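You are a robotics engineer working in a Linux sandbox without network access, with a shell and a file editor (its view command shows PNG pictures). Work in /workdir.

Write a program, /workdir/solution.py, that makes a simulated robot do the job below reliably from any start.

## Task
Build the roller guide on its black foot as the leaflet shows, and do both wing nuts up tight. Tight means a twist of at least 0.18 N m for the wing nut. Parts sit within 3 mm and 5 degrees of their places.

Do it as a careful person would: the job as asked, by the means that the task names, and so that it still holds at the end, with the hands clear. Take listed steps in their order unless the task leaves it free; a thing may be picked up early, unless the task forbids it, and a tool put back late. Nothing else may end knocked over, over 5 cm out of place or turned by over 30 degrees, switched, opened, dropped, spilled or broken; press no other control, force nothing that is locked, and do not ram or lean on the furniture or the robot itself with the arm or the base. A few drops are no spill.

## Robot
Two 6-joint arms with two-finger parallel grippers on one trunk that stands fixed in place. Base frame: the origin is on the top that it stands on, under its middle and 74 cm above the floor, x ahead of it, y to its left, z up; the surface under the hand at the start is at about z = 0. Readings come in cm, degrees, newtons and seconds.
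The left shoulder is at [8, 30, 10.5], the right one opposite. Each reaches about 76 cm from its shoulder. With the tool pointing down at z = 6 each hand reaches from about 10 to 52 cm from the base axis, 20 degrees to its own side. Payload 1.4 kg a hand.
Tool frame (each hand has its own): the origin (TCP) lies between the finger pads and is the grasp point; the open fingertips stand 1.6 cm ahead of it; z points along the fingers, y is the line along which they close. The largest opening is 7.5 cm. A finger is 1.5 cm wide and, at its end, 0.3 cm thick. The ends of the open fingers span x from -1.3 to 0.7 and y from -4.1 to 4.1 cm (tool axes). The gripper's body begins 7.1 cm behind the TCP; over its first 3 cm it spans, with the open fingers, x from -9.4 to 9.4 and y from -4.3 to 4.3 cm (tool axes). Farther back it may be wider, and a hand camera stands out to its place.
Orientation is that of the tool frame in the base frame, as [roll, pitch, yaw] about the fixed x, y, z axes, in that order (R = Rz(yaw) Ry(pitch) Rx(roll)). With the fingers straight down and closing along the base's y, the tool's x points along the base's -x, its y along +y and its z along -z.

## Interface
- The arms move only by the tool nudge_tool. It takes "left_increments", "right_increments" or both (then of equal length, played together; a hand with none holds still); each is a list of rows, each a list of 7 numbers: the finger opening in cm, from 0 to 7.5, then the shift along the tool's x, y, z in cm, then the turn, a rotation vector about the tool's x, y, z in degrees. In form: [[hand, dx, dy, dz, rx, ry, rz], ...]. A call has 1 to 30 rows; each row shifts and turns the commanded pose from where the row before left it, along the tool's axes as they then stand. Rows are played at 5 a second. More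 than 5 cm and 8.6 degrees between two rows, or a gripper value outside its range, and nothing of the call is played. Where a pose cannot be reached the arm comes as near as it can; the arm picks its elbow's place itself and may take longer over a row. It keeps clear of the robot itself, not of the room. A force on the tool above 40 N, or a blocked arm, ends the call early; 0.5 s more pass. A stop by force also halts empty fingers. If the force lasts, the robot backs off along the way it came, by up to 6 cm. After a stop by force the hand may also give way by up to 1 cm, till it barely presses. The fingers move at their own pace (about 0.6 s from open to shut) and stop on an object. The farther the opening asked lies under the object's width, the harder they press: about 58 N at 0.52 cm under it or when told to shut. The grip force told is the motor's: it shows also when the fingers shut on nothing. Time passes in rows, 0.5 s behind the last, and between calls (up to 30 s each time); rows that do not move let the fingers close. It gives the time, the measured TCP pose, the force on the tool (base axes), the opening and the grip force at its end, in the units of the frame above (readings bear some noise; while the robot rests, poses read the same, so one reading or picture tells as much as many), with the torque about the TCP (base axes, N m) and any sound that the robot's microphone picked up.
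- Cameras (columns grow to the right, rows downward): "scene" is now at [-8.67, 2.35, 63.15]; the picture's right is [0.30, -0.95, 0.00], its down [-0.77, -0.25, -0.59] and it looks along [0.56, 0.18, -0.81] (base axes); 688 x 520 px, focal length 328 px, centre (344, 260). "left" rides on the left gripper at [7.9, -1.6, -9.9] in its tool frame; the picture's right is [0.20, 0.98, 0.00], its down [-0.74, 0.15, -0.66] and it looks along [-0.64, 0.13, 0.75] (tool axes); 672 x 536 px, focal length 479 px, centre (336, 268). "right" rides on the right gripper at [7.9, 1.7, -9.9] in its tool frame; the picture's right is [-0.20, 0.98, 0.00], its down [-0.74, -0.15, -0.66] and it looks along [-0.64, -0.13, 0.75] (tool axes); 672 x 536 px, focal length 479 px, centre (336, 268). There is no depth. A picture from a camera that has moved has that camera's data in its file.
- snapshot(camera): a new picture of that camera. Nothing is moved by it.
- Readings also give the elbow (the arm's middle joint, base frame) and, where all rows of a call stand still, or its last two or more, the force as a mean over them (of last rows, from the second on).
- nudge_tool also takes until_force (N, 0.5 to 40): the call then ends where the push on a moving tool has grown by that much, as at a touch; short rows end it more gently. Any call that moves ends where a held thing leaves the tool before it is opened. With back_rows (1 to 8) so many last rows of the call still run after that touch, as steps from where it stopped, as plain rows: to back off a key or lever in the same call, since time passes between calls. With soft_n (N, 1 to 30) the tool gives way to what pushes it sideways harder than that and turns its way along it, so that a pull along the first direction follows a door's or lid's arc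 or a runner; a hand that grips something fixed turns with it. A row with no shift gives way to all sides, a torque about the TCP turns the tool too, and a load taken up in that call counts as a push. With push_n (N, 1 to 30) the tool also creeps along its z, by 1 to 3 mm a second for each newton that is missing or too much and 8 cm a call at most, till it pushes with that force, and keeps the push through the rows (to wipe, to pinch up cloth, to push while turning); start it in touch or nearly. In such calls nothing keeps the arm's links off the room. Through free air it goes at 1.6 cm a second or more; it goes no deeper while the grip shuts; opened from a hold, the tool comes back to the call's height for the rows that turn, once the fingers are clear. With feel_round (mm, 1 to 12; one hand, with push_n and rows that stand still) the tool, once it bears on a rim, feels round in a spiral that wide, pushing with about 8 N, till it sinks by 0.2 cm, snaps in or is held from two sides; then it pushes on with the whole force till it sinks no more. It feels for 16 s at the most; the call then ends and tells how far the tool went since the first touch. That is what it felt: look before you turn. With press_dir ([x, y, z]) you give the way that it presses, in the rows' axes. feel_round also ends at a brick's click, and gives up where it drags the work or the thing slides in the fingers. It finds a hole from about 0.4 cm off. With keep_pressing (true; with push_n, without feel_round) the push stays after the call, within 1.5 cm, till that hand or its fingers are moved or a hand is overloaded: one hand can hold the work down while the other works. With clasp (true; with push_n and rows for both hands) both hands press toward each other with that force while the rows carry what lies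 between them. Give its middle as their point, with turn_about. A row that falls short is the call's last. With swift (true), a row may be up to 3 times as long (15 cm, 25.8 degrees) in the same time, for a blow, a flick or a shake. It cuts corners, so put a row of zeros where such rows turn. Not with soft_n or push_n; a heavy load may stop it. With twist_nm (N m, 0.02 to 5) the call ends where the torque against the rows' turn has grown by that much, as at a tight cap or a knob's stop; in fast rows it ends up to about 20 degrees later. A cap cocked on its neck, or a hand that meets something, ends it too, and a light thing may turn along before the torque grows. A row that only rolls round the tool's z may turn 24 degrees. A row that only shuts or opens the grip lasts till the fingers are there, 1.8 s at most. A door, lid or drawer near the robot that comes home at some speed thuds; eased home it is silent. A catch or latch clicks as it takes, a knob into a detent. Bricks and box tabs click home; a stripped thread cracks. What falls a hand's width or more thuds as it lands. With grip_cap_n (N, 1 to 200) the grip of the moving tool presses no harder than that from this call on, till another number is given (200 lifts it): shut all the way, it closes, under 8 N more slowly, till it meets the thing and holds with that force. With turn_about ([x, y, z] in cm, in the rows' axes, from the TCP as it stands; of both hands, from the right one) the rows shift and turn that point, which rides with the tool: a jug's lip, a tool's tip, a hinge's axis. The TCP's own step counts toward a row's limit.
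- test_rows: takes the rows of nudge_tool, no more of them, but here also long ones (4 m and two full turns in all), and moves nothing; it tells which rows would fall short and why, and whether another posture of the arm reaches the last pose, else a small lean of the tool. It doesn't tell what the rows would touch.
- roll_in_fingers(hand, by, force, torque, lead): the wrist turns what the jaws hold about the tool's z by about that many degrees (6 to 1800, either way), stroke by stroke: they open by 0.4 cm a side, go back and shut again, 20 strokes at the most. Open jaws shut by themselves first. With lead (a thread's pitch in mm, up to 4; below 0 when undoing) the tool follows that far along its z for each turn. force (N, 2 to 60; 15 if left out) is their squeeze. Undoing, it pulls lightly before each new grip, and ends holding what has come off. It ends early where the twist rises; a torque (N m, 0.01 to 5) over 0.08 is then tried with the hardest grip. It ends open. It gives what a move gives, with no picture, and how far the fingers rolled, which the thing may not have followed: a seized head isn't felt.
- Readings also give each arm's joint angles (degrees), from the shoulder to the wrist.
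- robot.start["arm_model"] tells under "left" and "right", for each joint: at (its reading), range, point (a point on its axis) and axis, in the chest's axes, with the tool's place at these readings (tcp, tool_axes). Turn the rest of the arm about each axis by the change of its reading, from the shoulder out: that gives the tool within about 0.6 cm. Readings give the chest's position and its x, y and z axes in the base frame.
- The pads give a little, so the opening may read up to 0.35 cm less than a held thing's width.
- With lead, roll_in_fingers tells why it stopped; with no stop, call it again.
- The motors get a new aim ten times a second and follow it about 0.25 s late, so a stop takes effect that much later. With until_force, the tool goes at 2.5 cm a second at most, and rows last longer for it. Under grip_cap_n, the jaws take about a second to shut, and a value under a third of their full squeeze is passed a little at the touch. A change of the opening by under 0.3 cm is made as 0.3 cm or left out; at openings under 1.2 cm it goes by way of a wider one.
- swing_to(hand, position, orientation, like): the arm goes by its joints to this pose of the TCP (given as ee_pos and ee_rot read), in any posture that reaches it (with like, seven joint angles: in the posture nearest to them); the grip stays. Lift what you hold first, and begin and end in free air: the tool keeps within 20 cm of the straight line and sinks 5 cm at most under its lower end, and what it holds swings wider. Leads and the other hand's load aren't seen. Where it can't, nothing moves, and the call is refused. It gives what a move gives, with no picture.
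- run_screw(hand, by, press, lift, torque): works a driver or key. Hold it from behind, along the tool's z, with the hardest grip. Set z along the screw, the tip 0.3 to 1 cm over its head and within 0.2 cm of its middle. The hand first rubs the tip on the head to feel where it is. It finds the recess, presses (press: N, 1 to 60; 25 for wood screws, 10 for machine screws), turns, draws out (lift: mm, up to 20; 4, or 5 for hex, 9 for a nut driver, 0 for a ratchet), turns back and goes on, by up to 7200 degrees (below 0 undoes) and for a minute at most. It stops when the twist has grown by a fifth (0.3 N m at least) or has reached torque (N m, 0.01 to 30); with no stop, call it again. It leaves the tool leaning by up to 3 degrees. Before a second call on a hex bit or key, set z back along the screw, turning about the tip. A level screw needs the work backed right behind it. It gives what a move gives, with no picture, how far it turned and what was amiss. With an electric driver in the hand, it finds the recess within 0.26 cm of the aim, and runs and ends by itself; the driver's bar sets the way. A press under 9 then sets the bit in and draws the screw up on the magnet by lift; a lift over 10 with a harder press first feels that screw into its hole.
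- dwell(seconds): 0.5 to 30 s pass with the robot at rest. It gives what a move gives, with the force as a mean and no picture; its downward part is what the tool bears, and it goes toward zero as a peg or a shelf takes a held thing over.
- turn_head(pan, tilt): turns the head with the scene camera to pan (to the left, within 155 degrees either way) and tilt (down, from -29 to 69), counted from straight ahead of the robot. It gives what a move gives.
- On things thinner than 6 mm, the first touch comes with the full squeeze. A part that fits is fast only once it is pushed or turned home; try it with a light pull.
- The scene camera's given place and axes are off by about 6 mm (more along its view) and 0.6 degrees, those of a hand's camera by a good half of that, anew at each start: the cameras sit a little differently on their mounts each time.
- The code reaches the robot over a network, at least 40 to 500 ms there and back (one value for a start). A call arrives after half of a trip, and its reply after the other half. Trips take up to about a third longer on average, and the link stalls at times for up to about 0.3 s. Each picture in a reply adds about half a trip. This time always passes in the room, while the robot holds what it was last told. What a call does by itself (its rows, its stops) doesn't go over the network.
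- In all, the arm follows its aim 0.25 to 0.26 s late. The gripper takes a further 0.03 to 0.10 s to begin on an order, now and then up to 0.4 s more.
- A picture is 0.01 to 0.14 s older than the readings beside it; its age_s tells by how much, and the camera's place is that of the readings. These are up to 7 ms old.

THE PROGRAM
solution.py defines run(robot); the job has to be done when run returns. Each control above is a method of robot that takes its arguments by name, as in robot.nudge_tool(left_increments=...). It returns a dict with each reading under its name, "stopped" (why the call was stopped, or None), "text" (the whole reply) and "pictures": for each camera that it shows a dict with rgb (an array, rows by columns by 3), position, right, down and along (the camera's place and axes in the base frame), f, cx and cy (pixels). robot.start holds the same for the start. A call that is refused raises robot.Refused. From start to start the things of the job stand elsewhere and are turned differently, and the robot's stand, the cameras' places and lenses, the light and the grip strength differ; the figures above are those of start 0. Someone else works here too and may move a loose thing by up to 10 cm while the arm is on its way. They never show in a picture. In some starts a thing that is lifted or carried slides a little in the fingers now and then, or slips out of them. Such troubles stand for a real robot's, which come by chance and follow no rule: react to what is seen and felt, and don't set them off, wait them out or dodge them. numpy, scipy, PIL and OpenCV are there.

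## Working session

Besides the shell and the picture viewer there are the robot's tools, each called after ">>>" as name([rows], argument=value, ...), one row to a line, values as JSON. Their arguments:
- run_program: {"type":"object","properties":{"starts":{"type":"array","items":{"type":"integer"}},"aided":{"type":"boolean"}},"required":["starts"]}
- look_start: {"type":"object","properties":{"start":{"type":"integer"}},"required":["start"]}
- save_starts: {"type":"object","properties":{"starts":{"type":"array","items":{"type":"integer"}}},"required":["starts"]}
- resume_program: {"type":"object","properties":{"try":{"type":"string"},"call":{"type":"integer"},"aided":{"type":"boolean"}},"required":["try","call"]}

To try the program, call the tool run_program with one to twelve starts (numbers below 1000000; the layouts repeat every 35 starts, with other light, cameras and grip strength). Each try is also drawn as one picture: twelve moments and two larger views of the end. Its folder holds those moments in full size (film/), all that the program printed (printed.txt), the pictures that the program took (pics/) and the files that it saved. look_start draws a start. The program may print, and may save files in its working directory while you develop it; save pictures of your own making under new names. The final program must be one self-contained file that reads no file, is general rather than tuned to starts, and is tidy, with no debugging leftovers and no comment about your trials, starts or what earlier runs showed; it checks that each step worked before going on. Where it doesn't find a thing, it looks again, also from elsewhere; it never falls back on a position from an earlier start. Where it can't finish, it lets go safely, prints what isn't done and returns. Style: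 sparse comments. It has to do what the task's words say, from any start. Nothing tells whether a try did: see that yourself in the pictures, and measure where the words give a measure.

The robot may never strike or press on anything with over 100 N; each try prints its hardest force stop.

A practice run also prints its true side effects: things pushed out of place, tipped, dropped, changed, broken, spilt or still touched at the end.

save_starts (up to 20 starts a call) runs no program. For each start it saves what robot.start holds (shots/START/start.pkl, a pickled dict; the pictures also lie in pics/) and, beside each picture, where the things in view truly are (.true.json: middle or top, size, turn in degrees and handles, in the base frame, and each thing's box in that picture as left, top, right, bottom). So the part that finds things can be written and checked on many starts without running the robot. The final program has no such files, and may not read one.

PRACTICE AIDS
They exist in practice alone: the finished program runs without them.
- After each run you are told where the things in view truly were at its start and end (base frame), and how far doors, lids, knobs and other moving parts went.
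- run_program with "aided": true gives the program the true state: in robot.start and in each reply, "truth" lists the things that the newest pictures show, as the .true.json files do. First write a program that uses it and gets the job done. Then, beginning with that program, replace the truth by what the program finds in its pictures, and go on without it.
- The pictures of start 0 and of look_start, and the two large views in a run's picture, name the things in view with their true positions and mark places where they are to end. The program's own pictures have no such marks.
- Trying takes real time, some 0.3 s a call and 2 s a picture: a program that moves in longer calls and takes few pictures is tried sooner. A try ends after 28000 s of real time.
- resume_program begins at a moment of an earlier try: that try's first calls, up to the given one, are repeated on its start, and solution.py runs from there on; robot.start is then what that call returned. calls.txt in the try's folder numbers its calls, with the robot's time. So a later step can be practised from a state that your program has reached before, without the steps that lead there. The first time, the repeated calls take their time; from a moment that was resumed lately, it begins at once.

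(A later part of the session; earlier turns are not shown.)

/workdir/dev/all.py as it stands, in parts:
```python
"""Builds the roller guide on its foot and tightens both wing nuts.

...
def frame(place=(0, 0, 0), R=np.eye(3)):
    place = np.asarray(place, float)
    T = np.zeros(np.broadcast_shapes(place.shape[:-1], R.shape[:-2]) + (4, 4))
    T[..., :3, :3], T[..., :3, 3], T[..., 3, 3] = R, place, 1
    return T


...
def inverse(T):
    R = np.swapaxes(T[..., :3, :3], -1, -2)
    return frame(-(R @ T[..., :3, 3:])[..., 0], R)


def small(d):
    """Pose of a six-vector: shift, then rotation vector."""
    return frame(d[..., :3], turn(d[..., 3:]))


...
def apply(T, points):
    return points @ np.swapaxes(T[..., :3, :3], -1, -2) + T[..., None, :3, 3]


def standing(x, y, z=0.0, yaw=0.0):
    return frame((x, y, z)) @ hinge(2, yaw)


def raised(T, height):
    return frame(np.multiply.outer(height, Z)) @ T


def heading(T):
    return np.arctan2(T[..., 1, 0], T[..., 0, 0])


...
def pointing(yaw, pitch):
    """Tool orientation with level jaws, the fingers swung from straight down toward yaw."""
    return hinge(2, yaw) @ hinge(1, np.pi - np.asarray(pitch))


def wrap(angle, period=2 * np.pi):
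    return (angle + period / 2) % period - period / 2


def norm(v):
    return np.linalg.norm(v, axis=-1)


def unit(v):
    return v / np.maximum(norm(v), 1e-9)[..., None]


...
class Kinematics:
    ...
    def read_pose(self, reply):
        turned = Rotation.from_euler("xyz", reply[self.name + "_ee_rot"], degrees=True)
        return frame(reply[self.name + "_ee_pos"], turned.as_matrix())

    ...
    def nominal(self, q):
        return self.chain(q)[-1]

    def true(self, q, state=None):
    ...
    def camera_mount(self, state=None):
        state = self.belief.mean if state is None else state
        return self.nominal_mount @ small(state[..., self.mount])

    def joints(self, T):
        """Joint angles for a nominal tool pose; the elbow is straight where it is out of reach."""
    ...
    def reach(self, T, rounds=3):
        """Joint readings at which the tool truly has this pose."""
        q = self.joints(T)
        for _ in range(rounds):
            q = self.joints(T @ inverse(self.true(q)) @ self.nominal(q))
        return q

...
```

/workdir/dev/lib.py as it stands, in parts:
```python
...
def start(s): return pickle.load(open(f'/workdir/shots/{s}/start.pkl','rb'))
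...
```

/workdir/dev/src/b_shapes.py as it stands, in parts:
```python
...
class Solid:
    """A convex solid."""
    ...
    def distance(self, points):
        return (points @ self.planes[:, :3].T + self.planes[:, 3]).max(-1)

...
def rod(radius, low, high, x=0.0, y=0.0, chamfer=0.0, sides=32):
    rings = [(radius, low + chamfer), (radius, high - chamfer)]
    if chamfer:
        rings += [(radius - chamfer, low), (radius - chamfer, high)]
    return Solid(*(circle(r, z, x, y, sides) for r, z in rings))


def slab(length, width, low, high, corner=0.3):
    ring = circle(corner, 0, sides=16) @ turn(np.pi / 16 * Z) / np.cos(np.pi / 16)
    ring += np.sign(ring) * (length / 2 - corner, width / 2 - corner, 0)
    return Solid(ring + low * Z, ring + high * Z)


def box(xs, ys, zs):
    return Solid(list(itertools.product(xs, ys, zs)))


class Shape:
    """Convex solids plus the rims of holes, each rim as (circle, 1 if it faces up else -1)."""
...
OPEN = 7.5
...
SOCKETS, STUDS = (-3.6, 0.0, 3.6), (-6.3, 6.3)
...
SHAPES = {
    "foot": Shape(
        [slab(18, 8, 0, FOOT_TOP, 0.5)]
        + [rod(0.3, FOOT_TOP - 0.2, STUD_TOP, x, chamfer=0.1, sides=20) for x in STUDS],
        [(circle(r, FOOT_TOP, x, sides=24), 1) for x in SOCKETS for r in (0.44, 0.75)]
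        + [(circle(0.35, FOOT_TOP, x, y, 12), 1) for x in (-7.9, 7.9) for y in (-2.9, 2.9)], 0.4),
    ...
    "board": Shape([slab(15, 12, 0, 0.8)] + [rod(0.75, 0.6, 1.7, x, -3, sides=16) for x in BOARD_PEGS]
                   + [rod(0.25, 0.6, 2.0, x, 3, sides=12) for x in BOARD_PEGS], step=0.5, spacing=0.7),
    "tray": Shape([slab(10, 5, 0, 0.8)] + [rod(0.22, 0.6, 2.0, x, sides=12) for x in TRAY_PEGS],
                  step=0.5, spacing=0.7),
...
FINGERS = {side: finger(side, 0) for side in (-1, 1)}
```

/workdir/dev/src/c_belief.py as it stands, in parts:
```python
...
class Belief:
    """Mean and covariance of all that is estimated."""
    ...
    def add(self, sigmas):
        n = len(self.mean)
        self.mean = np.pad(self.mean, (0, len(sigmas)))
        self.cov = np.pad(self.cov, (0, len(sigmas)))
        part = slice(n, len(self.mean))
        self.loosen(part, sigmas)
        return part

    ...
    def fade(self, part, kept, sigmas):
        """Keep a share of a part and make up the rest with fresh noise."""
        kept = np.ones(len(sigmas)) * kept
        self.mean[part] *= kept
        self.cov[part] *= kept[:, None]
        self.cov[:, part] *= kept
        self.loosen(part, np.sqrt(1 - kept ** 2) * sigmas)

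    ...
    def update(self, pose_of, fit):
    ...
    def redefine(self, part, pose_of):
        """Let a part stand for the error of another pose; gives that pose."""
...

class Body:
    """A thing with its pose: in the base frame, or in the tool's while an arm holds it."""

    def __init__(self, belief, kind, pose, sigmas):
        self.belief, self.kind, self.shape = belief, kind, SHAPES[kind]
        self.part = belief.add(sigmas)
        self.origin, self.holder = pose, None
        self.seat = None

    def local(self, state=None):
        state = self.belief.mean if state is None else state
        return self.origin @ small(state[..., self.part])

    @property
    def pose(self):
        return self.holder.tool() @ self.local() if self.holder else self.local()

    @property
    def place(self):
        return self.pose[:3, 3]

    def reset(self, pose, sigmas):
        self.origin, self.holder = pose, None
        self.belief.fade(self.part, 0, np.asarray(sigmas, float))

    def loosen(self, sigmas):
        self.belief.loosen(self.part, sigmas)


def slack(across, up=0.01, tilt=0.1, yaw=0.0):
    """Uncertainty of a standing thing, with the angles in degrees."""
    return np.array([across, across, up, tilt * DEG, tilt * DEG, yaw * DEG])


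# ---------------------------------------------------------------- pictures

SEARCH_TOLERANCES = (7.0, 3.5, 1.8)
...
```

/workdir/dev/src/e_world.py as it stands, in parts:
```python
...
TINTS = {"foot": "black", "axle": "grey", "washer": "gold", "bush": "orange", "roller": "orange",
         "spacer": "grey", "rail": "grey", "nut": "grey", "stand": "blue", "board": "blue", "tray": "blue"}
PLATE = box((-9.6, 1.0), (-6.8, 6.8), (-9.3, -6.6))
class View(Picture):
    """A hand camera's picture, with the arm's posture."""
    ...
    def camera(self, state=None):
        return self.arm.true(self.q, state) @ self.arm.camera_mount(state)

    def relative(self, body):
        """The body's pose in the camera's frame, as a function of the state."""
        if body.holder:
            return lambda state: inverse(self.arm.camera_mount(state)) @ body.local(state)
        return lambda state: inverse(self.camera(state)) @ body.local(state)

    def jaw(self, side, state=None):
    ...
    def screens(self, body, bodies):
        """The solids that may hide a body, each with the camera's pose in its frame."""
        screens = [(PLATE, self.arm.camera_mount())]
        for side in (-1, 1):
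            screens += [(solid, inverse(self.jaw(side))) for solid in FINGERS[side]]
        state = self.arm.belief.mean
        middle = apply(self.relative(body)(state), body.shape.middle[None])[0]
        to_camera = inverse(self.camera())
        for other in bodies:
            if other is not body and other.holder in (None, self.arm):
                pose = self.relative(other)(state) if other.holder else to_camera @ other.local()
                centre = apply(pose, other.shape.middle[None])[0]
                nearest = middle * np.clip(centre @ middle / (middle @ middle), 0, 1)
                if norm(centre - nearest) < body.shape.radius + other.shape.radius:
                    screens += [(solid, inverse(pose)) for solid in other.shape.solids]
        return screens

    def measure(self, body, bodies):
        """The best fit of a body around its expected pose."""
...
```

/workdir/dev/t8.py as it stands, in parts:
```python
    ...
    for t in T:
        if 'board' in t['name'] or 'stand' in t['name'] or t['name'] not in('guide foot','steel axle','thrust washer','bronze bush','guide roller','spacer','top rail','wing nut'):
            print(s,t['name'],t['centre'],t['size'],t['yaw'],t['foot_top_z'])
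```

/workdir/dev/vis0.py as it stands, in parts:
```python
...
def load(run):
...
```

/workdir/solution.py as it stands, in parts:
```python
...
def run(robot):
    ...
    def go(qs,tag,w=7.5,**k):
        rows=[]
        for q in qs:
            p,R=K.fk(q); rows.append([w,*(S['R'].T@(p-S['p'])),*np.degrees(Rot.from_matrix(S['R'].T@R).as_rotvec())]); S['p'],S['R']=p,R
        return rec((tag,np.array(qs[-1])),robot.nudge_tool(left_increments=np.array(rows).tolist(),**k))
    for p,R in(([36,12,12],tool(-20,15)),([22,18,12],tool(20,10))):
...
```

View /workdir/v/m.png

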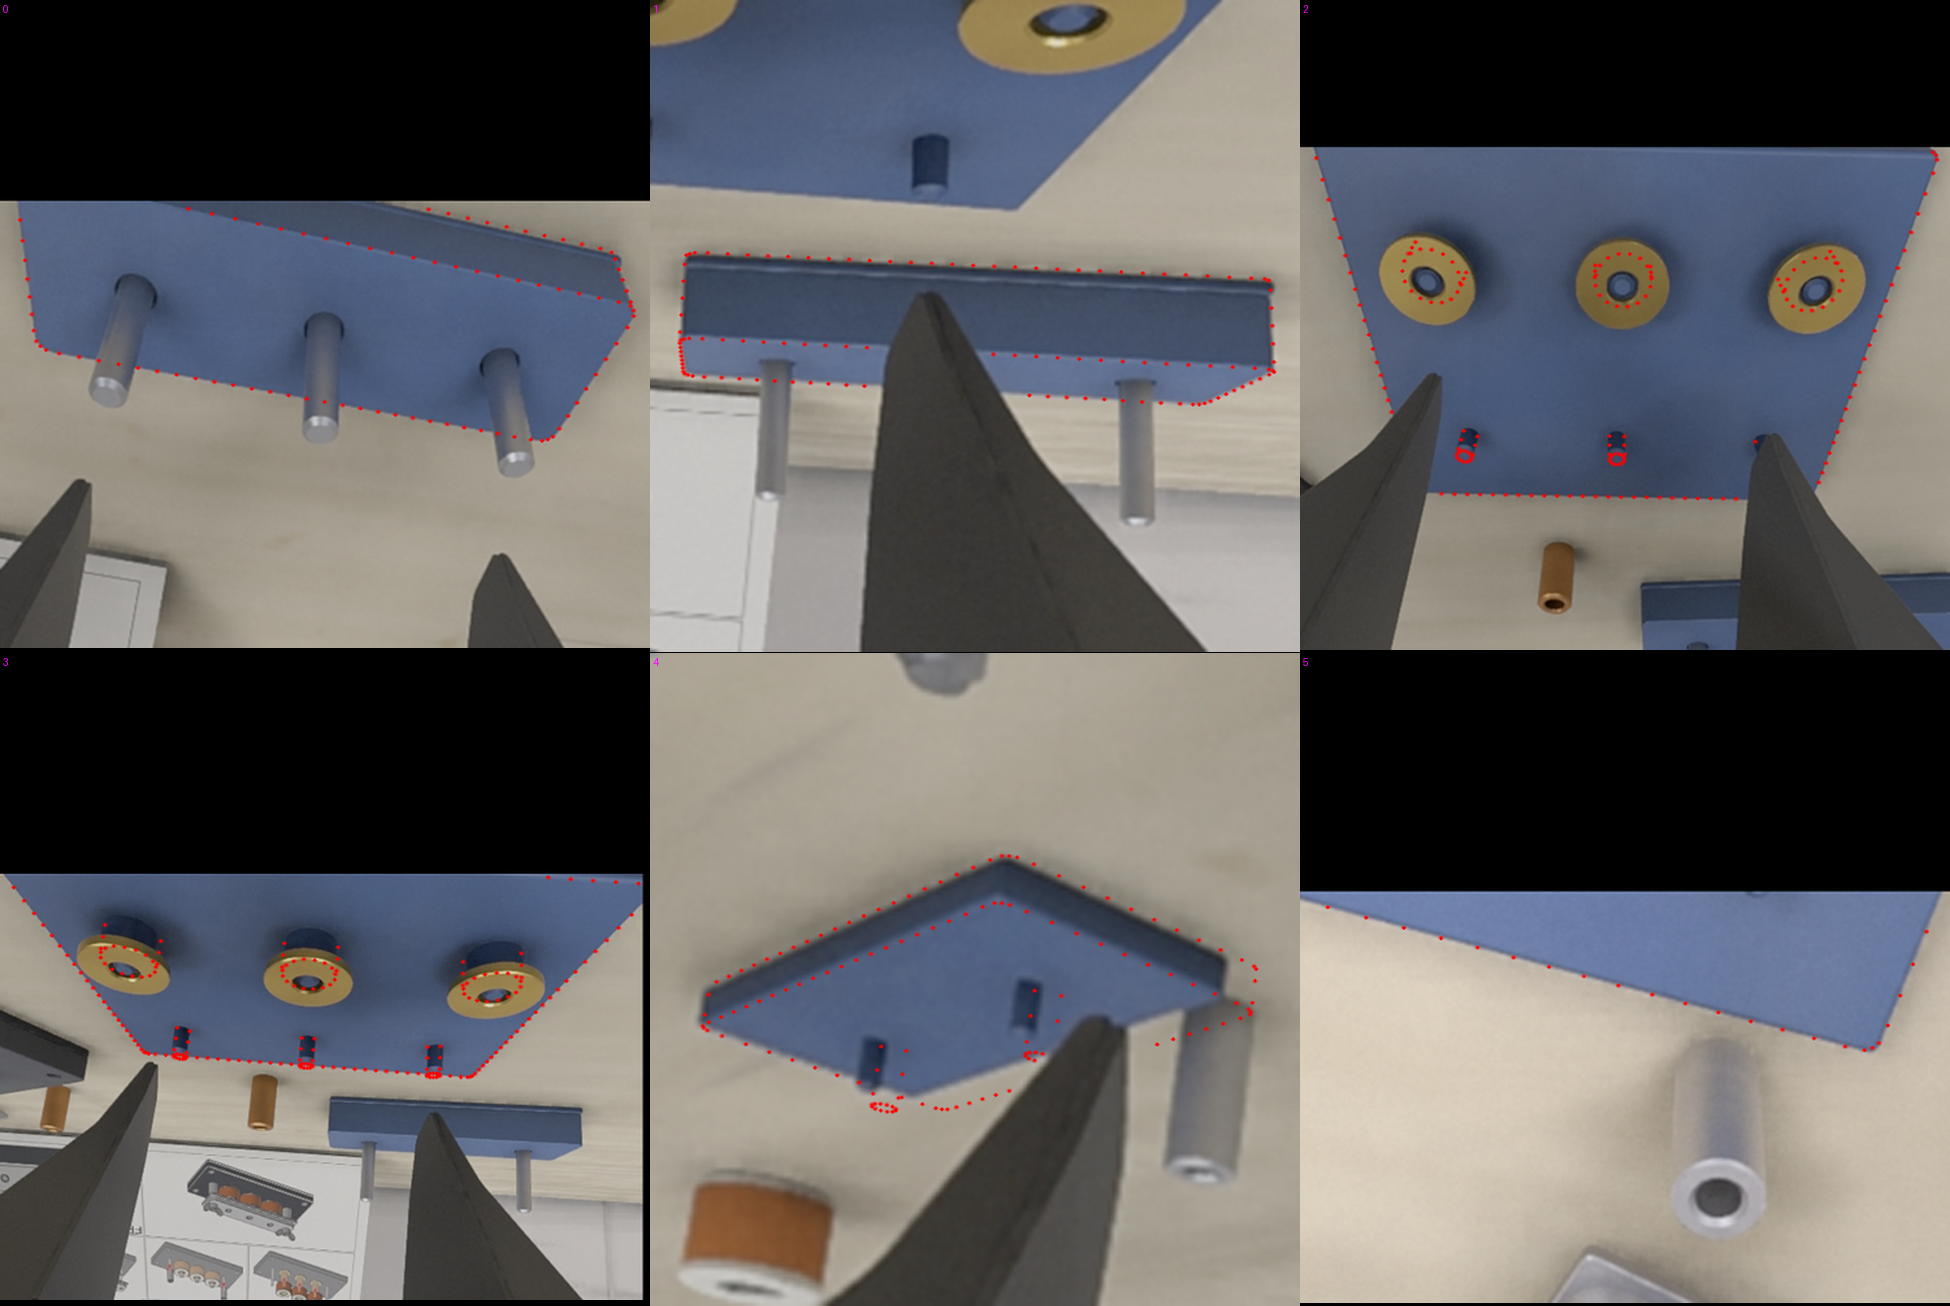

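```bash
cd /workdir; python - <<'E'
s=open('dev/src/b_shapes.py').read()
s=s.replace('''"tray": Shape([slab(10, 5, 0, 0.8)] + [rod(0.22, 0.6, 2.0,''','''"tray": Shape([slab(10, 4.4, 0, 0.8)] + [rod(0.22, 0.6, 1.8,''').replace("rod(0.25, 0.6, 2.0, x, 3,","rod(0.28, 0.6, 1.8, x, 3,")
open('dev/src/b_shapes.py','w').write(s)
s=open('dev/src/c_belief.py').read()
i=s.index('class Body:');j=s.index('def slack(')
s=s[:i]+'''class Body:
    """A thing with its pose in the frame of its holder: the table (None), an arm or another thing."""

    def __init__(self, belief, kind, pose, sigmas, holder=None):
        self.belief, self.kind = belief, kind
        self.part = belief.add(sigmas)
        self.origin, self.holder = pose, holder

    @property
    def shape(self):
        return SHAPES[self.kind]

    def local(self, state=None):
        state = self.belief.mean if state is None else state
        return self.origin @ small(state[..., self.part])

    def pose(self, state=None):
        return self.holder.pose(state) @ self.local(state) if self.holder else self.local(state)

    def middle(self):
        return apply(self.pose(), self.shape.middle[None])[0]

    def hand_to(self, holder):
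        self.origin = self.belief.redefine(self.part, lambda state: inverse(holder.pose(state)) @ self.pose(state)
                                           if holder else self.pose(state))
        self.holder = holder

    def reset(self, pose, sigmas, holder=None):
        self.origin, self.holder = pose, holder
        self.belief.fade(self.part, 0, np.asarray(sigmas, float))

    def loosen(self, sigmas):
        self.belief.loosen(self.part, sigmas)


'''+s[j:]
open('dev/src/c_belief.py','w').write(s)
s=open('dev/src/e_world.py').read()
s=s.replace('''        if body.holder:
            return lambda state: inverse(self.arm.camera_mount(state)) @ body.local(state)
        return lambda state: inverse(self.camera(state)) @ body.local(state)
''','''        if body.holder is self.arm:
            return lambda state: inverse(self.arm.camera_mount(state)) @ body.local(state)
        return lambda state: inverse(self.camera(state)) @ body.pose(state)
''')
s=s.replace('''        screens = [(PLATE''','''        if body.kind == "jaws":
            return []
        screens = [(PLATE''')
s=s.replace('''            if other is not body and other.holder in (None, self.arm):
                pose = self.relative(other)(state) if other.holder else to_camera @ other.local()
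''','''            if other is not body:
                pose = self.relative(other)(state) if other.holder is self.arm else to_camera @ other.pose()
''')
s=s.replace('"tray": "blue"}','"tray": "blue",\n         "jaws": "black"}')
open('dev/src/e_world.py','w').write(s)
E
mv dev/src/e_world.py dev/src/f_view.py
cat > dev/src/e_motion.py <<'E'
class Arm(Kinematics):
    """Moves one arm, keeping track of its measured joints (q) and its commanded ones (aim)."""

    def __init__(self, robot, name, belief):
        super().__init__(robot.start, name, belief)
        self.robot, self.grip, self.load, self.aim = robot, OPEN, None, None
        self.q = self.joints(self.read_pose(robot.start))
        self.note(robot.start)

    def note(self, reply):
        before, self.q = self.q, self.joints(self.read_pose(reply))
        self.belief.fade(self.lash, np.exp(-np.abs(self.q - before) / (3 * DEG)), BACKLASH)
        self.opening = reply[self.name + "_width"]
        self.force = np.array(reply.get(self.name + "_mean force", reply[self.name + "_contact_force"]))
        self.torque = np.array(reply[self.name + "_wrist_torque"])
        self.angles, self.stopped = reply[self.name + "_joint angles"], reply["stopped"]

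    def pose(self, state=None):
        return self.true(self.q, state)

    def swing(self, q):
        T = self.nominal(q)
        turned = Rotation.from_matrix(T[:3, :3]).as_euler("xyz", degrees=True)
        self.note(self.robot.swing_to(hand=self.name, position=T[:3, 3].tolist(),
                                      orientation=turned.tolist(), like=list(self.angles)))
        self.aim = None if self.stopped else q

    def relax(self):
        """Command the present posture, so that the arm pushes on nothing."""
        if self.aim is None:
            self.swing(self.q)
        else:
            self.play([self.q])

    def play(self, aims, grip=None, **options):
        """Play a row for each aim, and more where a step is too long. False if it was stopped."""
        if self.aim is None:
            self.swing(self.q)
            self.aim = self.q if self.aim is None else self.aim
        self.grip = self.grip if grip is None else grip
        steps = [self.aim]
        for aim in aims:
            step = gap(self.nominal(aim), self.nominal(steps[-1]))
            count = int(max(norm(step[:3]) / 4.6, norm(step[3:]) / (8.2 * DEG))) + 1
            steps += list(np.linspace(steps[-1], aim, count + 1)[1:])
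        poses = self.nominal(np.array(steps))
        rows = np.c_[np.full(len(steps) - 1, self.grip), gap(poses[1:], poses[:-1]) / ([1] * 3 + [DEG] * 3)]
        for chunk in np.array_split(rows, (len(rows) + 29) // 30):
            self.note(self.robot.nudge_tool(**{self.name + "_increments": chunk.tolist()}, **options))
            if self.stopped:
                self.aim = None
                return False
        self.aim = steps[-1]
        return True

    def set_grip(self, grip, **options):
        return self.play([self.q if self.aim is None else self.aim], grip, **options)

    def lead(self, path):
        """The aims that make the joints run along a path in spite of their friction."""
        earlier = np.vstack([self.q] * 3 + [path])[:len(path)]
        return path + FRICTION_LAG * np.tanh((path - earlier) / (0.2 * DEG))

    def paced(self, path, pace):
        """A path cut into rows of at most so many cm, easing in and out."""
        poses = self.nominal(np.vstack([self.q, path]))
        steps = gap(poses[1:], poses[:-1])
        times = np.r_[0, np.cumsum(np.maximum(norm(steps[:, :3]) / pace, norm(steps[:, 3:]) / (7 * DEG)) + 1e-9)]
        speeds = np.ones(int(times[-1]) + 3)
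        speeds[[0, -2, -1]] = 0.5, 0.6, 0.25
        marks = np.cumsum(speeds) / speeds.sum() * times[-1]
        return np.stack([np.interp(marks, times, joint) for joint in np.vstack([self.q, path]).T], 1)

    def follow(self, path, pace=3.5, **options):
        return self.play(self.lead(self.paced(path, pace)), **options)

    def line(self, *poses):
        """The joint path that takes the tool straight from pose to pose."""
        points = []
        for a, b in zip((self.pose(), *poses), poses):
            points.append(a @ small(np.outer(np.linspace(0, 1, 9)[1:], gap(b, a))))
        return self.reach(np.concatenate(points))


E
cat > dev/src/g_space.py <<'E'
# ---------------------------------------------------------------- room to move

HAND = [box((-10.0, 1.2), (-5.2, 5.2), (-12.5, -6.7)), rod(3.6, -20, -9, -4.45, sides=12)]
CAMERA = Solid(list(itertools.product((-1.9, 1.9), (-1.9, 1.9), (-3.0, 0.4))))
STALK = box((0, 7.9), (-2.8, 2.8), (-13.5, -10.0))
PAD = np.array([0.05, 0, 1.2])


def hand_corners(arm, opening):
    fingers = [solid.corners + side * opening / 2 * Y for side in FINGERS for solid in FINGERS[side]]
    tips = [(0, side * opening / 2, 1.6) for side in FINGERS]
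    return np.vstack(fingers + tips + [solid.corners for solid in HAND] + [apply(arm.nominal_mount, CAMERA.corners)])


def limbs(arm, q):
    """Middles of balls, 5 cm in radius, that cover the upper arm and then the forearm and wrist."""
    chain = arm.chain(q)
    shoulder, elbow, wrist, knuckle = (T[..., None, :3, 3] for T in chain[1:5])
    shares = np.linspace(0, 1, 7)[:, None]
    return np.concatenate([shoulder + shares * (elbow - shoulder), elbow + shares * (wrist - elbow), knuckle,
                           apply(chain[4], -6 * X[None])], -2)


def hand_distance(arm, points, opening):
    """Distance from the hand to points in the tool's frame."""
    mirrored = points.copy()
    mirrored[..., 1] = np.abs(points[..., 1]) - opening / 2
    return np.min([solid.distance(mirrored) for solid in FINGERS[1]]
                  + [solid.distance(points) for solid in HAND + [STALK]]
                  + [CAMERA.distance(apply(inverse(arm.nominal_mount), points))], 0)


def clearance(arm, q, opening, obstacles):
    """For each posture, the least gap between the arm and the table, itself or the obstacles' points."""
    tools, balls = arm.true(q), limbs(arm, q)
    gaps = apply(tools, hand_corners(arm, opening))[..., 2].min(1)
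    gaps = np.minimum(gaps, hand_distance(arm, apply(inverse(tools), balls[:, :5]), opening).min(1) - 4)
    tall = obstacles[obstacles[:, 2] > 8]
    for k, tool in enumerate(tools):
        points = apply(inverse(tool), obstacles)
        points = points[norm(points - (-2, 0, -9)) < 17]
        gaps[k] = hand_distance(arm, points, opening).min(initial=gaps[k])
        gaps[k] = (norm(tall[:, None] - balls[k, 4:]) - 5).min(initial=gaps[k])
    return gaps


def route(arm, goal, opening, obstacles, height=8.0):
    """A joint path to a posture that rises over all that stands on the table."""
    t = np.linspace(0, 1, 41)[1:, None]
    across = np.clip((t - 0.15) / 0.7, 0, 1)
    bump = np.sin(np.pi / 2 * np.clip(np.minimum(t, 1 - t) / 0.25, 0, 1))
    straight = arm.q + (goal - arm.q) * across ** 2 * (3 - 2 * across)
    corners = hand_corners(arm, opening)
    if arm.load:
        corners = np.vstack([corners, apply(arm.load.local(), arm.load.shape.corners)])
    ends = np.array([arm.q, goal])
    places, room = arm.true(ends)[:, :2, 3], clearance(arm, ends, opening, obstacles)
    best, best_margin = straight, -np.inf
    detours = itertools.product((0, 4, 8, 13, 20, 30, 45), (0, 20, 45))
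    for lift, fold in sorted(detours, key=lambda detour: detour[0] + 1.2 * detour[1]):
        path = straight + bump * DEG * np.array([0, -lift - 0.8 * fold, fold, -0.5 * fold, 0, 0])
        path = path.clip(np.minimum(arm.low + DEG, ends.min(0)), np.maximum(arm.high - DEG, ends.max(0)))
        tools = arm.true(path)
        away = norm(tools[:, None, :2, 3] - places)
        margin = (apply(tools, corners)[..., 2].min(1) - np.minimum(height, 2.5 * away.min(1))).min()
        if margin > best_margin:
            wanted = np.minimum(1.5, (room - 0.3 + 0.2 * away).min(1))
            margin = min(margin, (clearance(arm, path[::2], opening, obstacles) - wanted[::2]).min())
        if margin > best_margin:
            best, best_margin = path, margin
        if margin >= 0:
            break
    return best, best_margin


E
cat > dev/harness.py <<'E'


# ======== development harness
import pickle as _pickle, sys as _sys, types as _types, traceback as _tb, time as _time, os as _os
np.set_printoptions(precision=3, suppress=True, linewidth=200)
_mod = _types.ModuleType('job'); _sys.modules['job'] = _mod
for _k, _v in list(globals().items()):
    if isinstance(_v, type) and _v.__module__ == __name__:
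        _v.__module__ = 'job'; setattr(_mod, _k, _v)
LOG = []
class Proxy:
    def __init__(s, robot):
        s.robot, s.start, s.Refused, s.n, s.truth, s.time = robot, robot.start, robot.Refused, 0, robot.start.get('truth'), robot.start.get('time', 0)
        s.rec('start', {}, robot.start)
    def rec(s, name, kw, r):
        d = {k: v for k, v in r.items() if k != 'pictures'}
        d['pictures'] = {c: {a: b for a, b in p.items() if a != 'rgb'} for c, p in r.get('pictures', {}).items()}
        d['call'], d['kw'], d['n'] = name, kw, s.n
        LOG.append(d)
        if r.get('truth'): s.truth = r['truth']
        s.time = r.get('time', s.time); s.text = r.get('text')
        if r.get('stopped'): say('STOP', r['stopped'][:90])
    def __getattr__(s, name):
        def call(**kw):
            s.n += 1
            try: r = getattr(s.robot, name)(**kw)
            except s.Refused as e:
                LOG.append(dict(call=name, kw=kw, n=s.n, refused=str(e), pictures={})); say('REFUSED', name, e); raise
            s.rec(name, kw, r)
            return r
        return call
PROXY = None
def say(*a):
    print('%3d %4.0f' % (PROXY.n, PROXY.time) if PROXY else '', *[('%.2f' % x if isinstance(x, float) else x) for x in a])
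class _P(_pickle.Pickler):
    def persistent_id(s, o): return 'robot' if isinstance(o, Proxy) else None
class _U(_pickle.Unpickler):
    def persistent_load(s, k): return PROXY
def keep(job):
    with open('state%03d.pkl' % PROXY.n, 'wb') as f: _P(f).dump(job)
def restore(path):
    with open(path, 'rb') as f: return _U(f).load()
_main = run
def run(robot):
    global PROXY
    PROXY = Proxy(robot); t = _time.process_time()
    try: _main(PROXY)
    except Exception: _tb.print_exc(file=_sys.stdout)
    finally:
        _pickle.dump(LOG, open('log.pkl', 'wb')); say('cpu', _time.process_time() - t)
E
cat > dev/build.sh <<'E'
#!/bin/bash
# build.sh [extra.py ...]: development build with the harness
cd /workdir; cat dev/src/*.py "$@" dev/harness.py > solution.py; python -m py_compile solution.py
E
chmod +x dev/build.sh
cat > dev/x1.py <<'E'
NAMES={'guide foot':'foot','steel axle':'axle','thrust washer':'washer','bronze bush':'bush','guide roller':'roller','spacer':'spacer','top rail':'rail','wing nut':'nut'}
GRASP={'axle':(3.7,.8),'washer':(0.0,2.4),'bush':(1.3,1.4),'roller':(1.0,3.2),'spacer':(1.6,1.3),'rail':(.85,3.0),'nut':(.55,1.3)}
class Lab:
    def __init__(s,robot):
        s.robot=robot;s.belief=B=Belief();s.arms={h:Arm(robot,h,B) for h in('left','right')};s.bodies=[]
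        for h,a in s.arms.items():
            j=Body(B,'jaws',np.eye(4),[.02,.02,.02,.1*DEG,.1*DEG,.1*DEG],a);v=View(robot.start['pictures'][h],a,a.opening);f=v.measure(j,[])
            B.update(v.relative(j),f);say('jaws',f.score,f.surprise,B.mean[a.mount])
        for t in robot.start['truth']:
            if t['name'] in NAMES:
                k=NAMES[t['name']]
                s.bodies.append(Body(B,k,standing(*t['centre'][:2],t['foot_top_z'][0],t['yaw']*DEG),slack(.3,.01,.7 if k=='axle' else .05,2 if k in('foot','rail','nut') else 0)))
        s.foot=s.all('foot')[0]
        ax=np.array([b.middle() for b in s.all('axle')]);s.bodies.append(Body(B,'stand',standing(*ax.mean(0)[:2],0,heading(s.all('axle')[0].pose())),slack(.3,.01,.05,2)))
    def all(s,k):return [b for b in s.bodies if b.kind==k]
    def obstacles(s,skip=None):return np.vstack([apply(b.pose(),b.shape.skin) for b in s.bodies if b is not skip and not isinstance(b.holder,Arm)])
    def look(s,a,bodies):
        v=View(s.robot.snapshot(camera=a.name)['pictures'][a.name],a,a.opening);out=[]
        for b in bodies:
            f=v.measure(b,s.bodies);p=b.local()
            if f.score>.4:s.belief.update(v.relative(b),f)
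            d=gap(b.local(),p);out.append('%s %.2f/%d/%.1f %s'%(b.kind,f.score,f.length,f.surprise,np.r_[d[:3]*10,d[3:]/DEG].round(1)))
        say('look',*out)
    def go(s,a,T,grip=None):
        path,m=route(a,a.reach(T),a.opening,s.obstacles());a.follow(path,grip=grip)
    def calibrate(s,a):
        c=s.foot.middle();az=np.arctan2(*(c-a.base)[1::-1])
        for yaw,pitch,d,dx in((0,10,24,0),(50,10,21,3),(0,35,22,-3),(-50,10,21,0),(-80,25,20,0),(70,30,20,0),(0,0,20,3)):
            R=pointing(az+yaw*DEG,pitch*DEG);T=frame(c*[1,1,.5]+dx*X)@R@frame(-(a.nominal_mount[:3,3]+d*unit(np.array([-.4,0,.9])+[0,.07*(1 if a.name=='left' else -1),0])))
            q=a.reach(T)
            if a.room(q)<2*DEG or clearance(a,q[None],7.5,s.obstacles())[0]<1.5:say('skip view',yaw,pitch);continue
            s.go(a,T);s.look(a,[s.foot])
    def grasp(s,b,yaw,pitch):return frame(GRASP[b.kind][0]*Z)@pointing(yaw,pitch)@frame(-PAD)
    def err(s,a,T):
        d=a.pose()[:3,3]-T[:3,3];return (d*10).round(1),(gap(a.pose(),T)[3:]/DEG).round(1)
    def pick(s,a,b,pitch,dyaw=0,extra=[]):
        az=np.arctan2(*(b.middle()-a.base)[1::-1])+dyaw;yaw=az-heading(b.pose())
        if b.kind in('rail','nut'):yaw=np.round(yaw/np.pi)*np.pi
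        G=s.grasp(b,yaw,pitch);up=lambda:standing(*b.pose()[:3,3],heading(b.pose()))@G
        s.go(a,raised(up(),5),GRASP[b.kind][1]+2.0);s.look(a,extra+[b])
        a.follow(a.line(raised(up(),3),up()),1.2);say('at grasp',*s.err(a,up()));s.look(a,[b]);say('at grasp',*s.err(a,up()))
        a.set_grip(0);say('shut',a.opening,a.force,*s.err(a,up()))
        b.hand_to(a);a.load=b;b.loosen([.1,.1,.05,2*DEG,2*DEG,3*DEG if b.kind in('rail','nut') else 0])
        a.follow(a.line(raised(a.pose(),4)),1.5);say('lifted',a.opening,a.force);s.look(a,[b])
        say('in hand',(gap(b.local(),inverse(G))*[10,10,10,57.3,57.3,57.3]).round(1))
    def seat(s,a,b,x,z,yaw):
        """tool pose with the part's bottom at foot (x,0,z), tool yaw in foot frame"""
        L=b.local();spin=yaw-np.arctan2(-inverse(L)[0,1],inverse(L)[1,1])
        return s.foot.pose()@standing(x,0,z,spin)@inverse(L)
    def miss(s,b,x):
        P=inverse(s.foot.pose())@b.pose();return np.r_[(P[:3,3]-(x,0,0))*10,P[:2,2]/DEG].round(1)
    def footyaw(s,a,across=True):
        az=np.arctan2(*(s.foot.middle()-a.base)[1::-1]);y=wrap(az-heading(s.foot.pose()))
        return np.round(y/np.pi)*np.pi if across else y
    def drop(s,a,b,x,z):
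        a.set_grip(a.opening+1.5);b.reset(standing(x,0,z),slack(.05,.3,1),s.foot);a.load=None;s.foot.loosen(slack(.05,0,0,.3))
        a.follow(a.line(raised(a.pose(),4)),1.5);s.look(a,[s.foot,b])
        say([(t['name'],t['centre'],t['tilt']) for t in s.robot.truth if norm(np.array(t['centre'][:2])-b.middle()[:2])<1.5 or t['name']=='guide foot'])
    def put(s,a,b,x,top,depth,rest,across=True,off=(0,0),pins=[]):
        yaw=s.footyaw(a,across);P=lambda z:frame((*off,0))@s.seat(a,b,x,z,yaw)
        s.go(a,P(max(top+2.5,7.5)));s.look(a,[s.foot,b]+pins);say('hover',s.miss(b,x))
        a.follow(a.line(P(top+1.2),P(top+.3)),1.0);s.look(a,[s.foot,b]);say('near',s.miss(b,x))
        a.follow(a.line(P(top+.2),P(top-depth)),.25);say('in',s.miss(b,x),a.force,a.opening)
        if s.miss(b,x)[2]/10>top-depth+.4:
            d=-(a.pose()[:3,:3].T@Z)
            r=s.robot.nudge_tool(**{a.name+'_increments':[[0]*7]*2},push_n=10,feel_round=4,press_dir=d.tolist());a.note(r);a.aim=None
            say('felt',r['text'][:300].split('\ntime')[0],s.miss(b,x),a.force)
        s.look(a,[s.foot,b]);say('in',s.miss(b,x))
        s.drop(a,b,x,rest)
def run(robot):
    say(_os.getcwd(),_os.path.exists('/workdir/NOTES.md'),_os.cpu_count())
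    s=Lab(robot);a=s.arms['left'];r=s.arms['right']
    a.swing(a.q+np.array([0,-8,0,0,0,0])*DEG)
    s.calibrate(a);keep(s)
    axles=s.all('axle')
    for b,x in zip(axles,SOCKETS):
        s.pick(a,b,10*DEG,extra=s.all('stand'));s.put(a,b,x,1.6,1.3,.4,False);keep(s)
    for b,x,p in zip(s.all('washer'),SOCKETS,axles):
        s.pick(a,b,10*DEG);s.put(a,b,x,5.8,1.5,1.6,pins=[p]);keep(s)
    for b,x,p in zip(s.all('bush'),SOCKETS,axles):
        s.pick(a,b,10*DEG);s.put(a,b,x,5.8,1.5,1.9,pins=[p]);keep(s)
E
dev/build.sh dev/x1.py
```

```text
(no output)
```

>>> run_program(starts=[29], aided=true)

```text
start 29: the program ran to its end; ended at 245 s after 165 calls; force stops 0; side effects: none; picture: runs/008_start29/film.png
truly, at the start (base frame, cm): guide foot middle [30.4, 6.2, 3.4], turned -157.0 degrees; steel axle middle [45.0, 36.5, 3.1], turned -91.0 degrees; thrust washer middle [27.8, 30.4, 1.9], turned -96.0 degrees; bronze bush middle [40.1, 21.7, 1.4], turned -178.0 degrees; guide roller middle [29.2, -31.5, 1.3], turned 132.0 degrees; steel axle middle [44.9, 32.0, 3.1], turned -91.0 degrees; thrust washer middle [27.3, 25.4, 1.9], turned -96.0 degrees; bronze bush middle [43.1, 7.8, 1.4], turned 13.0 degrees; guide roller middle [40.5, -32.8, 1.3], turned 24.0 degrees; steel axle middle [44.8, 27.5, 3.1], turned -91.0 degrees; thrust washer middle [26.7, 20.4, 1.9], turned -96.0 degrees; bronze bush middle [9.0, 14.9, 1.4], turned 22.0 degrees; top rail middle [46.7, -8.0, 0.6], turned -108.0 degrees; spacer middle [25.0, -4.2, 1.6], turned 11.0 degrees; spacer middle [39.0, -13.0, 1.6], turned 139.0 degrees; wing nut middle [12.8, -6.6, 0.9], turned -131.0 degrees
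truly, at the end (base frame, cm): guide foot middle [30.4, 6.2, 3.4], turned -157.0 degrees; guide roller middle [29.2, -31.5, 1.3], turned 132.0 degrees; guide roller middle [40.5, -32.8, 1.3], turned 24.0 degrees; bronze bush middle [9.0, 14.9, 1.4], turned 22.0 degrees; top rail middle [46.7, -8.0, 0.6], turned -108.0 degrees; spacer middle [25.0, -4.2, 1.6], turned 11.0 degrees; spacer middle [39.0, -13.0, 1.6], turned 139.0 degrees; wing nut middle [12.8, -6.6, 0.9], turned -131.0 degrees; spacer board middle [35.5, -16.0, 0.9], turned -90.0 degrees; bush board middle [30.2, 25.1, 1.0], turned -96.0 degrees; axle stand middle [44.8, 32.0, 1.1], turned -91.0 degrees; roller guide leaflet middle [66.0, 6.5, 13.3], turned -94.0 degrees
189 in hand [ 0.4 -0.6  0.5  0.3  0.2 -0.1]
138  192 look foot 0.97/584/1.5 [ 0.1  0.1 -0.   0.  -0.  -0. ] bush 0.83/205/1.2 [-0.1  0.1 -0.   0.3  0.1 -0. ] axle 0.89/157/1.3 [ 0.  -0.1 -0.1 -0.2 -0.1  0. ]
138  192 hover [ 0.9 -4.6 82.5 -0.3  0.8]
140  194 look foot 0.97/676/1.5 [-0.1  0.1 -0.   0.  -0.  -0. ] bush 0.84/211/0.4 [ 0.1 -0.  -0.1  0.1 -0.  -0. ]
140  194 near [-0.6 -1.4 59.8 -0.1  0.5]
141  197 in [ 0.3 -1.5 42.3 -0.   0.1] [-0.4  0.3  0.6] 1.25
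142  197 look foot 0.95/866/1.2 [ 0.1 -0.1 -0.  -0.   0.   0. ] bush 0.81/211/0.3 [-0.  0.  0.  0. -0. -0.]
142  197 in [ 0.3 -1.5 42.4 -0.   0.1]
145  200 look foot 0.95/782/2.3 [-0.7 -0.6  0.   0.   0.   0.2] bush 0.94/171/0.5 [ 0.  -0.2  0.3 -0.  -0.   0. ]
145  200 [('guide foot', [30.4, 6.2, 3.4], 0), ('steel axle', [30.4, 6.2, 3.1], 0), ('thrust washer', [30.3, 6.2, 1.8], 0), ('bronze bush', [30.3, 6.2, 3.3], 0)]
147  204 look bush 0.93/212/0.8 [ 1.9  0.6 -0.   0.   0.   0. ]
148  206 at grasp [-1.3 -3.4 56.7] [-0.2 -2.7 -0.6]
149  206 look bush 0.93/212/0.3 [ 0.  -0.1 -0.   0.   0.   0. ]
149  206 at grasp [-1.3 -3.4 56.8] [-0.3 -2.7 -0.6]
150  207 shut 0.00 [ 0.75 -0.04  2.02] [-1.2 -2.8 56. ] [-0.3 -2.6 -0.3]
151  209 lifted 0.00 [ 0.6  1.  -2.3]
152  209 look bush 0.01/287/0.2 [0. 0. 0. 0. 0. 0.]
152  209 in hand [  2.6   5.8 -55.8   2.6  -0.3  -0.3]
154  210 look foot 0.82/833/4.2 [-0.5  0.5 -0.   0.  -0.   0.1] bush 0.01/286/0.1 [0. 0. 0. 0. 0. 0.] axle 0.69/94/0.2 [ 0.  0. -0.  0. -0. -0.]
154  210 hover [ 132.4 -154.2  127.9   -1.4   -4.2]
157  215 look foot 0.76/939/1.3 [-0.   0.1 -0.   0.  -0.  -0. ] bush 0.08/210/0.4 [0. 0. 0. 0. 0. 0.]
157  215 near [105.4 -23.1  76.7   0.5  -0.1]
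159  228 in [107.1 -24.   59.4   0.2  -0.1] [ 0.5 -3.3  1.4] 0.00
160  241 felt time: 241.1
left_ee_pos: [16.7, 3.12, 6.44]
left_ee_rot: [-179.8, 11.9, 177.5]
left_contact_force: [-0.1, 0.5, 1.0]
left_mean force: [0.06, -0.76, 1.76]
left_wrist_torque: [0.04, 0.0, 0.02]
left_width: 0.0
left_grasp_force: 43.9
left_joint angles: [66.7, 4.3, 0.0, 112.8, 57.4, 100.6, 63.6]
left_elbo [107.5 -23.3 -18.3   0.1  -0.5] [ 0.06 -0.76  1.76]
161  241 look foot 0.85/655/0.5 [ 0. -0. -0. -0. -0. -0.] bush 0.03/286/0.1 [0. 0. 0. 0. 0. 0.]
161  241 in [107.4 -23.3 -18.4   0.2  -0.5]
165  245 look foot 0.79/858/1.5 [ 0.5  0.3  0.  -0.   0.  -0.2] bush 0.00/0/0.0 [0. 0. 0. 0. 0. 0.]
165  245 [('guide foot', [30.4, 6.2, 3.4], 0), ('steel axle', [27.1, 4.8, 3.1], 0), ('thrust washer', [27.1, 4.7, 1.8], 0)]
165  245 cpu 11.95
```

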